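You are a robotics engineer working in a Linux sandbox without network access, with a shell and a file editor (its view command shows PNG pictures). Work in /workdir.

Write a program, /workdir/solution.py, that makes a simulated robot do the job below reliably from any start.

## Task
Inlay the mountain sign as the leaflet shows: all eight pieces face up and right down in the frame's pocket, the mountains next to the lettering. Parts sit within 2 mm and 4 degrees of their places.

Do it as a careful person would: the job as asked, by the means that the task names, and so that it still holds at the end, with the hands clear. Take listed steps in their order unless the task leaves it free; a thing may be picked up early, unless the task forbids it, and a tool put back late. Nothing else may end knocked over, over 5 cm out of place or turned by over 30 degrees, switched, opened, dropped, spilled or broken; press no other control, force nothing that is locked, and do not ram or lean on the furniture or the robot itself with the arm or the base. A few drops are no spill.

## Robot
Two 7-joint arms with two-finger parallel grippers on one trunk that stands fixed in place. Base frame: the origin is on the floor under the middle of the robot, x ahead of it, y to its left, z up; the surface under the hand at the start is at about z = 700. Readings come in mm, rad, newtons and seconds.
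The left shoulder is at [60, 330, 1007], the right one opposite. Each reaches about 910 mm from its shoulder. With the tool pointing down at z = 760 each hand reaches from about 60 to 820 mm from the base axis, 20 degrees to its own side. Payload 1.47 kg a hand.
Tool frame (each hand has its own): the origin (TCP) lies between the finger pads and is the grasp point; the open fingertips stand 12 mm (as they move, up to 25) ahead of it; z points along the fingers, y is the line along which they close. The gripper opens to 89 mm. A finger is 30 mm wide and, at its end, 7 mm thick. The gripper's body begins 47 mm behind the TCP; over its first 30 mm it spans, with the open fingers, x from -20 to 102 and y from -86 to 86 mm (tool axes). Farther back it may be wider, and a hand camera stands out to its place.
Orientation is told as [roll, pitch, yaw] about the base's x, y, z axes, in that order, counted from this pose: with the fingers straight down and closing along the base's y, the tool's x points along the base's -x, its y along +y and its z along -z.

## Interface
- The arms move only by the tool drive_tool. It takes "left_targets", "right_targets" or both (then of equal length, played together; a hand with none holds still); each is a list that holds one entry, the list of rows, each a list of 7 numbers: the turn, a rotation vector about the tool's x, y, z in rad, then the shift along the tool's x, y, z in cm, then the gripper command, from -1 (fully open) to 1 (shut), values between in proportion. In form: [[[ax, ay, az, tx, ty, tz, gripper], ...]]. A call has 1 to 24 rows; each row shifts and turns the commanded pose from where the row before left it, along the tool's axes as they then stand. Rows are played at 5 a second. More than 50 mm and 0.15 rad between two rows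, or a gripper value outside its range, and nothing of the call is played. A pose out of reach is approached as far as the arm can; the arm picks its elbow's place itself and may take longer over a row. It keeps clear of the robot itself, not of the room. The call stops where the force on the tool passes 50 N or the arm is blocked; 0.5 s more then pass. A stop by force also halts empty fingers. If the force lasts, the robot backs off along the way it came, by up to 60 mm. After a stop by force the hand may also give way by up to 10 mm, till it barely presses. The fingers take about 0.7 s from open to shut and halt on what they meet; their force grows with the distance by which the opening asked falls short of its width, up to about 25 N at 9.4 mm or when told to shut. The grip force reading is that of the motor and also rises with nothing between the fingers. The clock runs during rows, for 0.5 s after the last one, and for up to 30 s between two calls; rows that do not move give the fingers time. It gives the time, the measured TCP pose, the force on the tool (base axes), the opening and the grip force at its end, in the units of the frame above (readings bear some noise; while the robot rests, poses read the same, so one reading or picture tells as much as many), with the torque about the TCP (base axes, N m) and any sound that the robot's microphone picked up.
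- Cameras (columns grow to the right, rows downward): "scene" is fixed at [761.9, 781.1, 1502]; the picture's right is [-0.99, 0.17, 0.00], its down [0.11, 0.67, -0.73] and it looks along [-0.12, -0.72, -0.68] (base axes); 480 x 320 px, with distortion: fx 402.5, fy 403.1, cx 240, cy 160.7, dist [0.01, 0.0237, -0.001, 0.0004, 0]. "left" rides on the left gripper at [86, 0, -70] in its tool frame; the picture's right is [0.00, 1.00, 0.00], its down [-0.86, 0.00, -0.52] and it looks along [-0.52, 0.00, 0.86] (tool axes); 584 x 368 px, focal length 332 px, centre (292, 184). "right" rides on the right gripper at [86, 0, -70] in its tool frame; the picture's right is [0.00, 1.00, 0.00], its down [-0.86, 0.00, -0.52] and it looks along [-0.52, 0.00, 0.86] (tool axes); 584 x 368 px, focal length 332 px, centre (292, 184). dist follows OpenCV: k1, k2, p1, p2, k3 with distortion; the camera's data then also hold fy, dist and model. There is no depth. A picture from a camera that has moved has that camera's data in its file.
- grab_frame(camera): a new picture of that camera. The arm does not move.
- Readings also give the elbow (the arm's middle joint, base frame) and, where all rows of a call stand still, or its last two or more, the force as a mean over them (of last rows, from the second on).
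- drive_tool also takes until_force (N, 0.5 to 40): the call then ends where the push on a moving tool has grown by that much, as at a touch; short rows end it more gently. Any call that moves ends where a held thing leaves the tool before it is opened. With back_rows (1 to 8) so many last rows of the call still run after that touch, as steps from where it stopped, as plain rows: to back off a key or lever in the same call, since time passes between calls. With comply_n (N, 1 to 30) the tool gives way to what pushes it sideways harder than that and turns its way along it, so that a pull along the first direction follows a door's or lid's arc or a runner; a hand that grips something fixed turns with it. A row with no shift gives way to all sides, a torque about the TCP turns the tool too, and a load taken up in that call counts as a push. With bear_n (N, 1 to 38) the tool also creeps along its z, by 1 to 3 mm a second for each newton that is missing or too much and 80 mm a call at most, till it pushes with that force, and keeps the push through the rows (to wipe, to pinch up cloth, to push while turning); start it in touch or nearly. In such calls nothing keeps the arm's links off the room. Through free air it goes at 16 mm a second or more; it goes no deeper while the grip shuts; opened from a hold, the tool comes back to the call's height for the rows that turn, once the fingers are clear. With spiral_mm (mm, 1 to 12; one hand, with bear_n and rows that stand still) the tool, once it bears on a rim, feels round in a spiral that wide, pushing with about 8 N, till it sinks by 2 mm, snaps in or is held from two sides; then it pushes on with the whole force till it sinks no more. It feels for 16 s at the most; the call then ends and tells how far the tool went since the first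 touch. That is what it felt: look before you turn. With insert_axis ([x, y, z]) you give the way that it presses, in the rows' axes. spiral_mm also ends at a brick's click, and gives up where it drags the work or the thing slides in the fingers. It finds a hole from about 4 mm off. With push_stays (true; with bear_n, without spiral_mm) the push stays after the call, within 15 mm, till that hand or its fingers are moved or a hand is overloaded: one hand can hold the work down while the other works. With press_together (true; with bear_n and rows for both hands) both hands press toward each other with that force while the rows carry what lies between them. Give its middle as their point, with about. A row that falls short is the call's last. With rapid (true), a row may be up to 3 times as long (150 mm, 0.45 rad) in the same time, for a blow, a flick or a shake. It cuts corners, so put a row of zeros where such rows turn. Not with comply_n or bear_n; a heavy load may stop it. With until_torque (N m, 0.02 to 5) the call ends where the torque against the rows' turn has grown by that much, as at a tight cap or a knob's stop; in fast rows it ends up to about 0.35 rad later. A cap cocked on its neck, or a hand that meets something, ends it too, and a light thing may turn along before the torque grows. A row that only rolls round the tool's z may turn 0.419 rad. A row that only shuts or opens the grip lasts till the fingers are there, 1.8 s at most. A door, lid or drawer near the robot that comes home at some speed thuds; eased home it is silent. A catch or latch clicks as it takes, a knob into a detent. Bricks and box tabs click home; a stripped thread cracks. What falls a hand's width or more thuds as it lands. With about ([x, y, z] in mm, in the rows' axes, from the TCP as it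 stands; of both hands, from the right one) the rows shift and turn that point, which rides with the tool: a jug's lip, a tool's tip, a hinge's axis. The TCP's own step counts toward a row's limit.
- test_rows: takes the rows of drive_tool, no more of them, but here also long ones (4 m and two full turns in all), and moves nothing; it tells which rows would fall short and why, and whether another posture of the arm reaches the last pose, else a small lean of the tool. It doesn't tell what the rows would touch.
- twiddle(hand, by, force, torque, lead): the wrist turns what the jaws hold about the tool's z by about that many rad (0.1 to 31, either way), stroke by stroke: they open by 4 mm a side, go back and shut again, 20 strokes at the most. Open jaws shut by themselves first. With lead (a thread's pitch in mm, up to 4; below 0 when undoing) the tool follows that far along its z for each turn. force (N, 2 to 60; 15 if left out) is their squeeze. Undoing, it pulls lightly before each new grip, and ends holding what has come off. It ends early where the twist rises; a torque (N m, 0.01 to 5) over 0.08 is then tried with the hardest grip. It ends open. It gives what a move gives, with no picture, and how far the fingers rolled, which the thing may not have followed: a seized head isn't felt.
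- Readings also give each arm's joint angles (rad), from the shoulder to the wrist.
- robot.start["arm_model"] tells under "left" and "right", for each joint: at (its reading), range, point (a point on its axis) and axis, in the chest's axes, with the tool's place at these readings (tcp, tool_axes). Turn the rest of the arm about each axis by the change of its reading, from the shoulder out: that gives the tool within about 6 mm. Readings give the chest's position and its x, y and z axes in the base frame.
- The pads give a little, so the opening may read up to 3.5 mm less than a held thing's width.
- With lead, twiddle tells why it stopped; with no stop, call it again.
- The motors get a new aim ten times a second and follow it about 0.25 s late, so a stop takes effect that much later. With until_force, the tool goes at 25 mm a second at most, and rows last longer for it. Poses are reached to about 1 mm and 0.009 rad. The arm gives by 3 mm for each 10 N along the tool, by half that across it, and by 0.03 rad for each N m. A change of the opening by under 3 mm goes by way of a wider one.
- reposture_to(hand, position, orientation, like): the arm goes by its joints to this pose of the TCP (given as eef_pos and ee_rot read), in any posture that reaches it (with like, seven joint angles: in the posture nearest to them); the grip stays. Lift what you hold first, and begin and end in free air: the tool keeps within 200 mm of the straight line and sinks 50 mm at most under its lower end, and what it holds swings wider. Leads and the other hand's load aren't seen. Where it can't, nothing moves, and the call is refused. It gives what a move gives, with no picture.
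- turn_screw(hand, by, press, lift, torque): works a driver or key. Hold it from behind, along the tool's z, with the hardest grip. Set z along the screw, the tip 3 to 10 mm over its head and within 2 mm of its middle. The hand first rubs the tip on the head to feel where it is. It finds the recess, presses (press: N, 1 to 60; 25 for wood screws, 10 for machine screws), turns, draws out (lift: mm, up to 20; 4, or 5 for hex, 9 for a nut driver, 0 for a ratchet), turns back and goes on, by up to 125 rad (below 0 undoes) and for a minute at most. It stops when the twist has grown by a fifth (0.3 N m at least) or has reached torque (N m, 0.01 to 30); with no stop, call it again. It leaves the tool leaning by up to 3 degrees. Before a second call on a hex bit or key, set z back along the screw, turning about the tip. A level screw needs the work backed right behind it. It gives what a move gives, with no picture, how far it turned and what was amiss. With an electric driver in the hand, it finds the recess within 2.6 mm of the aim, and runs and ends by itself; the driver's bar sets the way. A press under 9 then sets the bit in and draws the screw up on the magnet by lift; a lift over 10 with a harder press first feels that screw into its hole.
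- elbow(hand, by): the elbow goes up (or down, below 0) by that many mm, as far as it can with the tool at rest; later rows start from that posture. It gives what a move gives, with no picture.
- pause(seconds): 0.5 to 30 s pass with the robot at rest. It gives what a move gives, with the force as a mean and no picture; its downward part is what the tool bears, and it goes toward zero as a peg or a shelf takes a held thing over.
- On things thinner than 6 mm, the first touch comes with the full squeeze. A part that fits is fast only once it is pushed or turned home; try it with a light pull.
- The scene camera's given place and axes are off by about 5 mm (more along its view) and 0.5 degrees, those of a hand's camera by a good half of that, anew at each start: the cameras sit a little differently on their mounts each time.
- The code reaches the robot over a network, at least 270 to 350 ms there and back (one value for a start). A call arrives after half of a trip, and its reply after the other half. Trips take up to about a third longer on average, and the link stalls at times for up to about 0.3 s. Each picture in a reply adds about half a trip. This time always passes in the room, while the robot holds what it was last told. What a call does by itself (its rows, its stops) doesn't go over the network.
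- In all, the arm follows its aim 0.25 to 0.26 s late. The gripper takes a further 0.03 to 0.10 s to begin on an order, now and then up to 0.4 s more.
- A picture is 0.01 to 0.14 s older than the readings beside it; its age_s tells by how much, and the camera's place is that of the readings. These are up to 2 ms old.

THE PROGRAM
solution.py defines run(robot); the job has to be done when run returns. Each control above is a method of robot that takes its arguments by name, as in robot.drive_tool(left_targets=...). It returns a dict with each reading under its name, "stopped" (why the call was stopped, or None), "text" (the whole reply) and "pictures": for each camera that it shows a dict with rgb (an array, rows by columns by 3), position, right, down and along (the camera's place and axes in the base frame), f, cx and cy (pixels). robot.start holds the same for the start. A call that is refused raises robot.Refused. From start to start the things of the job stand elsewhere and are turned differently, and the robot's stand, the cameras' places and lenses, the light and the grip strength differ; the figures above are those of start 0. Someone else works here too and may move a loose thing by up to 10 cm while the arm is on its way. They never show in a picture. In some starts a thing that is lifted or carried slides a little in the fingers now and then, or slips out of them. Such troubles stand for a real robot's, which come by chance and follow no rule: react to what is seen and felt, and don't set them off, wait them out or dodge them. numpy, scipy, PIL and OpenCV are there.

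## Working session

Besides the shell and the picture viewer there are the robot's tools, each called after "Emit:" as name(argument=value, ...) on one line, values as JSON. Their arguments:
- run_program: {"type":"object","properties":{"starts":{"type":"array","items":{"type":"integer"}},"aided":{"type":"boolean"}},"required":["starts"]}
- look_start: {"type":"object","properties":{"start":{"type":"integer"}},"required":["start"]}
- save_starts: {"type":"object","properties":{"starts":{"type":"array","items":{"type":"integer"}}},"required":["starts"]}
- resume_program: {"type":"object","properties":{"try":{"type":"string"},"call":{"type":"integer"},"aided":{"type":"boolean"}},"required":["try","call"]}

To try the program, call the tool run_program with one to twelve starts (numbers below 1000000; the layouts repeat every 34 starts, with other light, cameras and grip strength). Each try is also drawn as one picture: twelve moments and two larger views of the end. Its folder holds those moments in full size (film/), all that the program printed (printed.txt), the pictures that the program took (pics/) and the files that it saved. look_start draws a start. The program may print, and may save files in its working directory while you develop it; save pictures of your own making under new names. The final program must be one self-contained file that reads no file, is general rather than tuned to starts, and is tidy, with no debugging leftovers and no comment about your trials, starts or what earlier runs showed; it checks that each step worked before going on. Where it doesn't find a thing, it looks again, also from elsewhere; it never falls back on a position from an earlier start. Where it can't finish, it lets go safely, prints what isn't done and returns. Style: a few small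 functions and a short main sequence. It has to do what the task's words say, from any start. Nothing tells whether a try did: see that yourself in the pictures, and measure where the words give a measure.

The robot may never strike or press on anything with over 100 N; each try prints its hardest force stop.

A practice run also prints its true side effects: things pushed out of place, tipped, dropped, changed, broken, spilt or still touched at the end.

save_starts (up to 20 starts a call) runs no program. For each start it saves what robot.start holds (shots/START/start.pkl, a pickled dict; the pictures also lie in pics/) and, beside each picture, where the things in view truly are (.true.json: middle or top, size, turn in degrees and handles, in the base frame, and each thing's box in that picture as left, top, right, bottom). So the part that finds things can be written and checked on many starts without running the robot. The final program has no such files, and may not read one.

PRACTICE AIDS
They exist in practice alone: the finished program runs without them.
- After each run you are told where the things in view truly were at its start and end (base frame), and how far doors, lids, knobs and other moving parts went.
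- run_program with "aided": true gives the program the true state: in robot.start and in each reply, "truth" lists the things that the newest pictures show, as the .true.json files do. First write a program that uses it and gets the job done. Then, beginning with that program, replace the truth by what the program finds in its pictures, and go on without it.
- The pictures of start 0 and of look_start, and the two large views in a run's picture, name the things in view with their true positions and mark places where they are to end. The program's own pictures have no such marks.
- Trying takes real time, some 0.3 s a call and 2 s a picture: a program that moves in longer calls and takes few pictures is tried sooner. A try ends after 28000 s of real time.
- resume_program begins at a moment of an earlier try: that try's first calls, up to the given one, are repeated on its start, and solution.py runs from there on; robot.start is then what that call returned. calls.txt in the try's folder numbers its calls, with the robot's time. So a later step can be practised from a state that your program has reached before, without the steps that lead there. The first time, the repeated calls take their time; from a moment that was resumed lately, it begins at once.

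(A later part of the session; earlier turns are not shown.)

```bash
cd /workdir; wc -l src/*; cat build.sh; cat src/a_model.py src/b_vision.py
```

```text
  157 src/a_model.py
  411 src/b_vision.py
  206 src/c_arm.py
  349 src/d_plan.py
  214 src/e_job.py
  255 src/f_work.py
 1592 total
#!/bin/sh
cd /workdir; cat src/[a-f]_*.py dev/logpatch.py > solution.py; python3 -m pyflakes solution.py 2>/dev/null; python3 -c "import ast;ast.parse(open('/workdir/solution.py').read())"
"""Inlay the mountain sign: four mountains, then four sky pieces, left to right.

Lengths are in mm, angles in rad, poses are 4 x 4 matrices. A thing's own axes are those
of the finished sign: x along the lettering, y toward the sky, z up from its underside.
"""
import copy
import itertools

import cv2
import numpy as np
from scipy.ndimage import gaussian_filter1d, map_coordinates
from scipy.spatial import cKDTree
from scipy.spatial.transform import Rotation

TABLE = 700.0
RIM, FLOOR = 21.0, 13.0             # heights of the frame's face and of its pocket's floor
POCKET = (-80.3, -43.3, 80.3, 62.3)
RIDGE = (32, 74, 46, 66, 30)        # the skyline over the pocket's lower edge, strip by strip
STRIP, PICTURE, KERF, BEVEL = 40.0, 105.0, 0.15, 0.8


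class Trouble(Exception):
    """A step did not work out."""


# ---------------------------------------------------------------- poses and shapes

def shift(x=0.0, y=0.0, z=0.0):
    pose = np.eye(4)
    pose[:3, 3] = x, y, z
    return pose


def turn(x=0.0, y=0.0, z=0.0):
    pose = np.eye(4)
    pose[:3, :3] = cv2.Rodrigues(np.array([x, y, z], float))[0]
    return pose


def twist(six):
    return shift(*six[:3]) @ turn(*six[3:])


def inverse(pose):
    return np.linalg.inv(pose)


def apply(pose, points):
    return points @ pose[:3, :3].T + pose[:3, 3]


def rotvec(pose):
    return Rotation.from_matrix(pose[:3, :3]).as_rotvec()


def unit(v):
    return v / (np.linalg.norm(v, axis=-1, keepdims=True) + 1e-12)


def heading(pose):
    return np.arctan2(pose[1, 0], pose[0, 0])


def slant(pose):
    """Angle between a thing's z axis and the vertical."""
    return np.arccos(np.clip(pose[2, 2], -1, 1))


def apart(a, b):
    """Distance and angle between two poses."""
    between = inverse(a) @ b
    return np.linalg.norm(between[:3, 3]), np.linalg.norm(rotvec(between))


def rectangle(x0, y0, x1, y1):
    return np.array([(x0, y0), (x1, y0), (x1, y1), (x0, y1)], float)


def at_height(outline, z):
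    return np.c_[outline, np.full(len(outline), z)]


def sides(outline):
    """Start, end and outward normal of each side of a counter-clockwise outline."""
    ends = np.roll(outline, -1, axis=0)
    return list(zip(outline, ends, unit((ends - outline)[:, ::-1] * [1, -1])))


def inset(outline, by):
    normals = np.array([n for _, _, n in sides(outline)])
    before = np.roll(normals, 1, axis=0)
    return outline - by * (normals + before) / (1 + (normals * before).sum(1))[:, None]


class Thing:
    """An upright prism of one colour, with the pose at which it was last seen."""

    def __init__(self, name, colour, outline, height, rounding):
        self.name, self.colour, self.outline, self.height = name, colour, outline, height
        self.rounding = rounding
        self.corners = np.r_[at_height(outline, 0), at_height(outline, height)]
        self.pose = None
        self.edges = []                     # start, end and the normals of the two faces
        core, up = sides(inset(outline, rounding)), np.array([0, 0, 1.0])
        for (a, b, n), (_, _, before) in zip(core, core[-1:] + core[:-1]):
            low, high = at_height([a, b], rounding), at_height([a, b], height - rounding)
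            n, before = np.r_[n, 0], np.r_[before, 0]
            self.edges += [(*high, up, n), (*low, -up, n), (low[0], high[0], before, n)]
        self.lips = []                      # the sharp edges round a pocket
        self.peak = None                    # the corner under a snow cap
        xs, ys = (np.arange(lo + 2, hi, 4.0) for lo, hi in zip(outline.min(0), outline.max(0)))
        grid = np.array([p for p in itertools.product(xs, ys)
                         if all((p - a) @ n < 0 for a, _, n in sides(outline))])
        rim = np.concatenate([np.linspace(a, b, int(np.linalg.norm(b - a) / 3))
                              for a, b, _ in sides(outline)])
        self.face = at_height(grid, height)
        self.skin = np.concatenate([self.face] + [at_height(rim, z)
                                                  for z in np.arange(height, 0, -7)])

    def snowy(self, points):
        if self.peak is None:
            return np.zeros(len(points), bool)
        return (np.linalg.norm(points - self.peak, axis=1) < 20) & (points[:, 2] > self.height - 1)


class Frame(Thing):
    def __init__(self):
        super().__init__("frame", "maple", rectangle(-98, -80, 98, 80), RIM, rounding=2.0)
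        up = np.array([0, 0, 1.0])
        self.lips = [(*at_height([a, b], RIM), up, -np.r_[n, 0])
                     for a, b, n in sides(rectangle(*POCKET))]
        sunken = ((self.skin[:, :2] > POCKET[:2]) & (self.skin[:, :2] < POCKET[2:])).all(axis=1)
        self.skin[sunken, 2] = FLOOR


class Piece(Thing):
    def __init__(self, strip, sky):
        left, right = RIDGE[strip:strip + 2]
        if sky:
            shape = [(0, left), (STRIP, right), (STRIP, PICTURE), (0, PICTURE)]
        else:
            shape = [(0, 0), (STRIP, 0), (STRIP, right), (0, left)]
        shape = inset(np.array(shape, float), KERF) + [strip * STRIP - 80, -43]
        moments = cv2.moments(shape.astype(np.float32))
        middle = np.array([moments["m10"], moments["m01"]]) / moments["m00"]
        colour = "blue" if sky else ("brown", "red")[strip % 2]
        name = f"{colour} {'sky' if sky else 'mountain'} piece {strip + 1}"
        super().__init__(name, colour, shape - middle, 18.0 if sky else 24.0, BEVEL)
        self.strip, self.sky = strip, sky
        self.slot = shift(*middle, FLOOR)   # its place in the frame
        if not sky:
            self.peak = np.r_[max(self.outline, key=lambda p: p[1]), self.height]
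        self.shell = np.r_[self.skin, self.face * [1, 1, 0]][::2]
        self.grasp = None                   # the tool's pose in its axes while it is held
        self.pressed = self.inlaid = False


# ---------------------------------------------------------------- seeing

def camera_pose(picture):
    pose = shift(*picture["position"])
    axes = np.array([picture["right"], picture["down"], picture["along"]]).T
    pose[:3, :3] = Rotation.from_matrix(axes).as_matrix()
    return pose


def table_white(rgb):
    """The colour of the bright, neutral part of a picture."""
    top = rgb.max(2).astype(float)
    neutral = top - rgb.min(2) < 0.2 * top
    return np.median(rgb[neutral & (top >= np.percentile(top[neutral], 60))], axis=0)


def colour_masks(rgb, white):
    r, g, b = np.moveaxis((cv2.GaussianBlur(rgb, (0, 0), 0.7) + 3) / white, 2, 0)
    warm, yellow, bright = np.log(r / g), np.log(g / b), np.maximum(r, b)
    masks = {
        "blue": ((warm + yellow < -0.36) & (bright > 0.2)) | ((yellow > 0.65) & (warm < 0.4)),
        "red": warm > 0.56,
        "brown": (warm - 0.6 * yellow > 0.09) & (warm > 0.16) & (warm < 0.56) & (bright < 0.9),
        "maple": (warm + yellow > 0.15) & (yellow > 0.06) & (yellow < 0.45)
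                 & (warm - 0.6 * yellow < 0.09) & (bright > 0.4),
    }
    return {name: mask.astype(np.float32) for name, mask in masks.items()}


def sample(image, pixels):
    return map_coordinates(image, [pixels[..., 1], pixels[..., 0]], order=1, mode="nearest")


class View:
    """A picture from a hand camera, with the pose that the hand had."""

    def __init__(self, arm, picture):
        self.arm = arm
        self.rgb = picture["rgb"].astype(np.float32)
        self.hand = camera_pose(picture) @ inverse(arm.given_mount)
        self.focal = picture["f"]
        self.centre = np.array([picture["cx"], picture["cy"]]) - 0.5
        self.size = np.array(self.rgb.shape[1::-1])
        self.masks = colour_masks(self.rgb, arm.white)
        self.hidden = np.zeros(self.rgb.shape[:2], np.uint8)
        for box, side in itertools.product(hand_boxes(arm.read("finger_gap"))[:3], (1, -1)):
            self.hide(self.hand, np.array(list(itertools.product(*box.T))) * [1, side, 1], 1)

    def hide(self, pose, corners, margin):
        hull = cv2.convexHull(np.round(self.project(pose, corners)).astype(np.int32))
        cv2.fillConvexPoly(self.hidden, hull, 1)
        cv2.polylines(self.hidden, [hull], True, 1, 2 * margin)

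    def behind(self, things):
        """The same view without the parts that these things cover."""
        view = copy.copy(self)
        view.hidden = self.hidden.copy()
        for thing in things:
            view.hide(thing.pose, thing.corners, 4)
        return view

    @property
    def camera(self):
        return self.hand @ self.arm.mount

    def pixels(self, seen):
        """Pixels of points given in the camera's axes."""
        return seen[:, :2] / np.maximum(seen[:, 2:], 5) * self.focal + self.centre

    def project(self, pose, points):
        return self.pixels(apply(inverse(self.camera) @ pose, points))

    def rays(self, pixels):
        return np.c_[(pixels - self.centre) / self.focal, np.ones(len(pixels))]

    def point_at(self, pixel, z):
        """Where a pixel's ray comes down to a height, or None."""
        camera = self.camera
        ray = camera[:3, :3] @ self.rays(np.array([pixel]))[0]
        return camera[:3, 3] + ray * (z - camera[2, 3]) / ray[2] if ray[2] < -0.2 else None

    def shows(self, pixels, margin=0):
        inside = ((pixels >= margin) & (pixels <= self.size - 1 - margin)).all(axis=-1)
        return inside & (sample(self.hidden, pixels) == 0)


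def edge_points(thing, pose, view, inner):
    """Points on a thing's outline in a view, and on its inner edges if asked.

    Returns them with their edges' directions and the normals away from the thing's colour.
    """
    eye = (inverse(pose) @ view.camera)[:3, 3]
    found = []
    for edges, is_lip in ((thing.edges, False), (thing.lips if inner else [], True)):
        for a, b, one, other in edges:
            sight, along = unit(eye - (a + b) / 2), unit(b - a)
            least, most = sorted([one @ sight, other @ sight])
            out = unit(np.cross(along, sight))
            out *= np.sign(out @ (one + other if least <= 0 else other))
            if most < 0.05:
                continue
            if is_lip:
                offset = 0
            elif least <= 0:
                offset = thing.rounding * out
            elif inner and least > 0.12 and not thing.lips:
                offset = thing.rounding * unit(one + other)
            else:
                continue
            length = np.linalg.norm(np.diff(view.project(pose, np.array([a, b])), axis=0))
            steps = np.linspace(0, 1, int(np.clip(length / 8, 2, 24)) + 2)[1:-1, None]
            points = a + steps * (b - a) + offset
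            found += [(p, along, out) for p in points[~thing.snowy(points)]]
    found = np.array(found).reshape(-1, 3, 3)
    return np.moveaxis(found[view.shows(view.project(pose, found[:, 0]), 5)], 1, 0)


def match_edges(thing, pose, view, reach):
    """Look across each edge for its place in the picture: by colour if far, by contrast if near.

    Returns the matched points, their pixels and normals, and how many points were looked for.
    """
    near = reach < 5
    points, along, out = edge_points(thing, pose, view, near)
    pixels = view.project(pose, points)
    tangent = unit(view.project(pose, points + along) - pixels)
    normal = tangent[:, ::-1] * [1, -1]
    normal *= np.sign(((view.project(pose, points + out) - pixels) * normal).sum(1))[:, None]
    offsets = np.arange(-reach - 3, reach + 3.1, 0.5)
    grid = (pixels[:, None, None] + offsets[:, None, None] * normal[:, None, None]
            + np.arange(-3, 4, 1.5)[:, None] * tangent[:, None, None])
    if near:
        rgb = np.stack([sample(view.rgb[..., c], grid).mean(2) for c in range(3)], axis=-1)
        energy = gaussian_filter1d(np.square(np.gradient(rgb, axis=1)).sum(2), 1.6, axis=1)
        strength = np.sqrt(energy[:, 6:-6]) / 2
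    else:
        own = sample(view.masks[thing.colour], grid).mean(2)
        strength = own[:, 3:-9] + own[:, 1:-11] - own[:, 9:-3] - own[:, 11:-1]
    offsets, index = offsets[6:-6], np.arange(len(points))
    best = (strength * (1 - 0.3 * (offsets / reach) ** 2)).argmax(1).clip(1, len(offsets) - 2)
    low, peak, high = (strength[index, best + k] for k in (-1, 0, 1))
    fine = (0.5 * (low - high) / np.minimum(low - 2 * peak + high, -1e-6)).clip(-1, 1)
    matched = pixels + normal * (offsets[best] + 0.5 * fine)[:, None]
    return points[peak > 1], matched[peak > 1], normal[peak > 1], len(points)


def solve(residuals, x, spread, scale):
    """Robust Gauss-Newton steps from x, held back by the spread expected of each unknown."""
    stiffness = np.diag(1 / np.square(spread))
    for softness in (4, 2, 1, 1):
        now = residuals(x)
        slope = np.array([residuals(x + 1e-4 * e) - now for e in np.eye(len(x))]).T / 1e-4
        weight = 1 / (1 + (now / (scale * softness)) ** 2) ** 2 / (2 * scale) ** 2
        x = x - np.linalg.solve((slope.T * weight) @ slope + stiffness,
                                (slope.T * weight) @ now + stiffness @ x)
    return x


FLAT = np.array([30, 30, 1e-3, 1e-5, 1e-5, 0.5])       # spreads: may only slide and turn
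LEVEL = np.array([30, 30, 2, 1e-5, 1e-5, 0.5])         # may also lie higher or lower
SETTLED = np.array([30, 30, 0.1, 1e-5, 1e-5, 0.5])
FREE = np.array([30, 30, 20, 0.4, 0.4, 0.5])
MOUNT = np.array([3, 3, 3, 0.007, 0.007, 0.007])


def fit(thing, start, views, spread=FLAT, reaches=(12, 6, 3, 2), mount=False, axes=np.eye(4)):
    """Fit a thing's edges to the views, with the camera's mount too if asked.

    The spreads count along the given axes, which ride with the thing. Returns the pose and
    the share of the edge points that lie on an edge in the pictures.
    """
    arm, spread = views[0].arm, np.r_[spread, MOUNT] if mount else spread
    x = np.zeros(len(spread))

    def place(x):
        if mount:
            arm.mount = arm.given_mount @ twist(x[6:])
        return start @ axes @ twist(x[:6]) @ inverse(axes)

    def residuals(x):
        pose = place(x)
        return np.concatenate([((view.project(pose, points) - pixels) * normal).sum(1)
                               for view, (points, pixels, normal, _) in zip(views, matches)])

    for reach in reaches:
        matches = [match_edges(thing, place(x), view, reach) for view in views]
        x = solve(residuals, x, spread, reach / 4)
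    return place(x), (np.abs(residuals(x)) < 0.8).sum() / max(12, sum(m[3] for m in matches))


def stencil(thing, pose, view):
    """Weights that add up a colour mask to 1 where the thing lies so, and their corner pixel."""
    hull = cv2.convexHull(view.project(pose, thing.corners).astype(np.float32))[:, 0]
    border = max(2, int(0.1 * np.sqrt(cv2.contourArea(hull))))
    corner = np.floor(hull.min(0)).astype(int) - border
    body = np.zeros((np.ceil(hull.max(0)).astype(int) - corner + border + 1)[::-1], np.uint8)
    cv2.fillConvexPoly(body, np.round((hull - corner) * 8).astype(np.int32), 1, shift=3)
    ring = cv2.dilate(body, np.ones((2 * border + 1,) * 2, np.uint8)) - body
    if isinstance(thing, Frame):
        pocket = view.project(pose, at_height(rectangle(*POCKET), RIM))
        cv2.fillConvexPoly(body, np.round(pocket - corner).astype(np.int32), 0)
    elif thing.peak is not None:
        snow = view.project(pose, np.r_[thing.face[thing.snowy(thing.face)], [thing.peak]])
        cv2.fillConvexPoly(body, cv2.convexHull(np.round(snow - corner).astype(np.int32)), 0)
    return (body / body.sum() - ring / ring.sum()).astype(np.float32), corner


def window(image, corner, size):
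    """A part of an image, filled up with zeros beyond its borders."""
    move = np.array([[1, 0, -corner[0]], [0, 1, -corner[1]]], float)
    return cv2.warpAffine(image, move, tuple(int(n) for n in size), flags=cv2.INTER_NEAREST)


def likeness(thing, pose, view):
    """How well the patch of the thing's colour has its outline: 1 at best."""
    middle = apply(inverse(view.camera) @ pose, np.zeros((1, 3)))
    if middle[0, 2] < 60 or np.abs(view.pixels(middle) - view.centre).max() > view.centre[0]:
        return 0.0
    weights, corner = stencil(thing, pose, view)
    return float((window(view.masks[thing.colour], corner, weights.shape[::-1]) * weights).sum())


def candidates(thing, view, z):
    """Rough poses of a thing lying flat, the best few for each patch of its colour."""
    mask = view.masks[thing.colour]
    patches = cv2.morphologyEx(mask, cv2.MORPH_OPEN, np.ones((5, 5), np.uint8)).astype(np.uint8)
    _, _, stats, middles = cv2.connectedComponentsWithStats(patches)
    for (x, y, w, h, area), middle in zip(stats[1:], middles[1:]):
        spot = view.point_at(middle, z + thing.height / 2)
        if spot is None or np.hypot(*spot[:2]) > 1100:
            continue
        place = shift(spot[0], spot[1], z)
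        expected = (stencil(thing, place, view)[0] > 0).sum()
        if not 0.4 * expected < area < 5 * expected:
            continue
        found = []
        for yaw in np.radians(np.arange(0, 360, 10)):
            weights, corner = stencil(thing, place @ turn(z=yaw), view)
            slack = np.array([w, h]) // 2
            scores = cv2.matchTemplate(window(mask, corner - slack, weights.shape[::-1] + 2 * slack),
                                       weights, cv2.TM_CCORR)
            _, score, _, where = cv2.minMaxLoc(scores)
            spot = view.point_at(middle + where - slack, z + thing.height / 2)
            if spot is not None and score > 0.45:
                found.append((score, shift(spot[0], spot[1], z) @ turn(z=yaw)))
        kept = []
        for _, pose in sorted(found, key=lambda f: -f[0]):
            if len(kept) < 3 and all(apart(pose, k)[0] > 20 or apart(pose, k)[1] > 0.5 for k in kept):
                kept.append(pose)
        yield from kept


def painted(thing, pose, view):
    """Whether the frame's lettering or a mountain's snow shows where it belongs."""
    if isinstance(thing, Frame):
        strip = np.mgrid[-67:-55:1.0, -70:70:1.0][::-1].reshape(2, -1).T
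        grey = sample(view.rgb[..., 1], view.project(pose, at_height(strip, RIM))).reshape(12, -1)
        return np.median(np.abs(grey[:, 4:] - grey[:, :-4]).mean(0)) > 0.06 * grey.mean()
    if thing.peak is None:
        return True
    grey = sample(view.rgb[..., 1], view.project(pose, thing.face))
    snow = np.linalg.norm(thing.face - thing.peak, axis=1) < 13
    own = sample(view.masks[thing.colour], view.project(pose, thing.face[snow]))
    return own.mean() < 0.5 and np.median(grey[snow]) > 1.6 * np.median(grey[~snow])


def quality(thing, pose, views, support):
    """How sure a fit is, from 0 to 1."""
    if not any(painted(thing, pose, view) for view in views):
        return 0.0
    return (support + np.mean([likeness(thing, pose, view) for view in views])) / 2


def sightings(thing, views, z, spread=LEVEL):
    """Fitted poses at which the views may show a thing, each with its quality, the best first."""
    found = []
    for view in views:
        for pose in candidates(thing, view, z):
            if any(apart(pose, p)[0] < 8 and apart(pose, p)[1] < 0.2 for _, p in found):
                continue
            pose, _ = fit(thing, pose, [view], reaches=(12, 6))
            shown = [v for v in views if v is view or v.shows(v.project(pose, thing.face)).all()]
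            pose, support = fit(thing, pose, shown, spread, reaches=(6, 3, 2))
            found.append((quality(thing, pose, shown, support), pose))
    return sorted(found, key=lambda f: -f[0])


class Evidence:
    """What a view says for or against many poses of a piece at once."""

    def __init__(self, view, piece, others):
        self.view, self.piece = view, piece
        own = view.masks[piece.colour]
        self.own = cv2.morphologyEx(own, cv2.MORPH_CLOSE, np.ones((9, 9), np.uint8))
        self.unexplained = own * (1 - view.behind(others).hidden)
        grey = cv2.GaussianBlur(np.log(view.rgb + 20) * 60 - 150, (0, 0), 0.7).clip(0, 255)
        edges = cv2.Canny(grey.astype(np.uint8), 8, 16, L2gradient=True) > 0
        dx, dy = (cv2.Sobel(grey, -1, *order) for order in ((1, 0), (0, 1)))
        across = np.arctan2(2 * (dx * dy).sum(2), (dx ** 2 - dy ** 2).sum(2))
        self.distance = np.array([
            cv2.distanceTransform(np.uint8(~edges | (np.cos(across - k * np.pi / 6) < 0.85)), cv2.DIST_L2, 3)
            for k in range(12)])

    def look_up(self, image, pixels, *layer):
        column, row = np.moveaxis(np.round(pixels).clip(0, self.view.size - 1).astype(int), -1, 0)
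        return image[(*layer, row, column)]

    def score(self, poses, blur):
        piece, seen = self.piece, inverse(self.view.camera) @ poses

        def project(points):
            moved = np.einsum("nij,pj->npi", seen[:, :3, :3], points) + seen[:, None, :3, 3]
            return self.view.pixels(moved.reshape(-1, 3)).reshape(len(poses), -1, 2)

        a, b, one, other = np.moveaxis(np.array(piece.edges), 1, 0)
        sight = -np.einsum("nji,nj->ni", seen[:, :3, :3], seen[:, :3, 3])[:, None] - a
        facing = ((sight * one).sum(2) > 0) | ((sight * other).sum(2) > 0)
        start, end = project(a), project(b)
        way = end - start
        layer = np.round(np.arctan2(-way[..., 0], way[..., 1]) * 12 / np.pi).astype(int) % 12
        pixels = start + np.linspace(0.1, 0.9, 5)[:, None, None, None] * way
        weight = facing * np.linalg.norm(way, axis=2) * (1 - self.look_up(self.view.hidden, pixels))
        near = np.exp(-self.look_up(self.distance, pixels, layer) / blur)
        middle = piece.corners.mean(0)
        inner = project(middle + 0.75 * (piece.corners - middle))
        outer = project(middle + 1.3 * (np.r_[piece.corners, (a + b) / 2] - middle))
        return ((near * weight).sum((0, 2)) / (weight.sum((0, 2)) + 1)
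                + 0.5 * np.maximum(self.look_up(self.own, inner), self.look_up(self.view.hidden, inner)).mean(1)
                - 0.3 * self.look_up(self.unexplained, outer).mean(1))


def locate(piece, views, others, spot, level):
    """The pose of a piece that lies anyhow near a spot, and how well it fits the views."""
    random, evidence = np.random.default_rng(0), [Evidence(view, piece, others) for view in views]
    grid = np.mgrid[-130:130:4, -130:130:4, 8:58:4].reshape(3, -1).T + [*spot, level]
    votes = [np.where(e.view.shows(pixels), 3 * e.look_up(e.own, pixels) - 2, 0)
             for e in evidence for pixels in [e.view.project(np.eye(4), grid)]]
    grid = grid[np.sum(votes, axis=0) >= 2]
    grid = grid[cKDTree(np.concatenate([apply(t.pose, t.skin) for t in others])).query(grid)[0] > 8]
    for thing in others:
        local = apply(inverse(thing.pose), grid)
        grid = grid[~np.all([(local[:, :2] - a) @ n < 0 for a, _, n in sides(thing.outline)], axis=0)
                    | (local[:, 2] > (FLOOR if thing.lips else thing.height))]
    if len(grid) < 10:
        return None, 0.0

    def scattered(count, distance, angles):
        poses = np.tile(np.eye(4), (count, 1, 1))
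        poses[:, :3, :3] = Rotation.from_rotvec(random.normal(size=(count, 3)) * angles).as_matrix()
        poses[:, :3, 3] = random.normal(size=(count, 3)) * distance
        return poses

    def scores(poses, blur):
        lowest = (poses[:, 2, :3] @ (piece.corners - middle).T).min(1) + poses[:, 2, 3]
        return (np.mean([e.score(poses @ shift(*-middle), blur) for e in evidence], axis=0)
                - np.maximum(level - 1 - lowest, 0) / 30)

    middle, found = np.array([0, 0, piece.height / 2]), []
    face = copy.copy(piece)                 # the lower edges may be hidden in the pocket
    face.edges = piece.edges[::3]
    for tilt in (0.25, 0.25, 0.25, 3):
        poses = scattered(8000, 0, [0, 0, 9]) @ scattered(8000, 2, [tilt, tilt, 0])
        poses[:, :3, 3] += random.choice(grid, len(poses))
        poses = poses[np.argsort(-scores(poses, 6))[:60]]
        for size in np.geomspace(4, 0.6, 14):
            tried = poses @ scattered(20 * len(poses), size, size / 25).reshape(20, -1, 4, 4)
            tried[0] = poses
            merit = scores(tried.reshape(-1, 4, 4), 1 + size).reshape(20, -1)
            order = np.argsort(-merit.max(0))[:int(0.85 * len(poses)) + 1]
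            poses = tried[merit.argmax(0)[order], order]
        found += [fit(face if slant(pose) < 1 else piece, pose @ shift(*-middle), views, FREE, (4, 3, 2))
                  for pose in poses[:2]]
    return max(found, key=lambda f: f[1] + scores((f[0] @ shift(*middle))[None], 1.5)[0])


def stereo(first, others):
    """Points on sharp edges, in the first camera's axes, from a sweep over depths."""
    def detail(view, coarse=3):
        grey = 330 * np.sqrt(view.rgb.mean(2) / float(first.arm.white.mean()))
        return cv2.GaussianBlur(grey, (0, 0), 0.8) - cv2.GaussianBlur(grey, (0, 0), coarse)

    def edges(image):
        return cv2.Canny((128 + image / 2).clip(0, 255).astype(np.uint8), 15, 22, L2gradient=True)

    def near_edges(image):
        return cv2.blur(image, (7, 7))[rows, columns]

    lens = np.array([[first.focal, 0, first.centre[0]], [0, first.focal, first.centre[1]], [0, 0, 1]])
    own = detail(first)
    sharp = edges(detail(first, 30)) & cv2.dilate(edges(own), np.ones((2, 2), np.uint8))
    rows, columns = np.nonzero(sharp * (1 - cv2.dilate(first.hidden, np.ones((15, 15), np.uint8))))
    nearness = np.linspace(1 / 900, 1 / 170, 240)
    scores = np.ones((len(others), len(nearness), len(rows)), np.float32)
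    for view, score in zip(others, scores):
        between, image = inverse(view.camera) @ first.camera, detail(view)
        for k, near in enumerate(nearness):
            warp = lens @ (between[:3, :3] + np.outer(between[:3, 3], [0, 0, near])) @ inverse(lens)
            seen = cv2.warpPerspective(image, warp, own.shape[::-1],
                                       flags=cv2.INTER_LINEAR | cv2.WARP_INVERSE_MAP)
            score[k] = 2 * near_edges(seen * own) / (near_edges(seen ** 2 + own ** 2) + 1)
    worst, scores = scores.min(0), scores.mean(0)
    best, index = scores.argmax(0).clip(1, len(nearness) - 2), np.arange(len(rows))
    low, peak, high = (scores[best + k, index] for k in (-1, 0, 1))
    rival = np.where(np.abs(np.arange(len(nearness))[:, None] - best) > 4, worst, -1).max(0)
    fine = (0.5 * (low - high) / np.minimum(low - 2 * peak + high, -1e-6)).clip(-1, 1)
    depth = 1 / (nearness[best] + fine * (nearness[1] - nearness[0]))
    sure = worst[best, index] > np.maximum(0.72, rival + 0.1)
    points = (first.rays(np.c_[columns, rows]) * depth[:, None])[sure]
    return points[cKDTree(points).query_ball_point(points, 8, return_length=True) >= 5]
```

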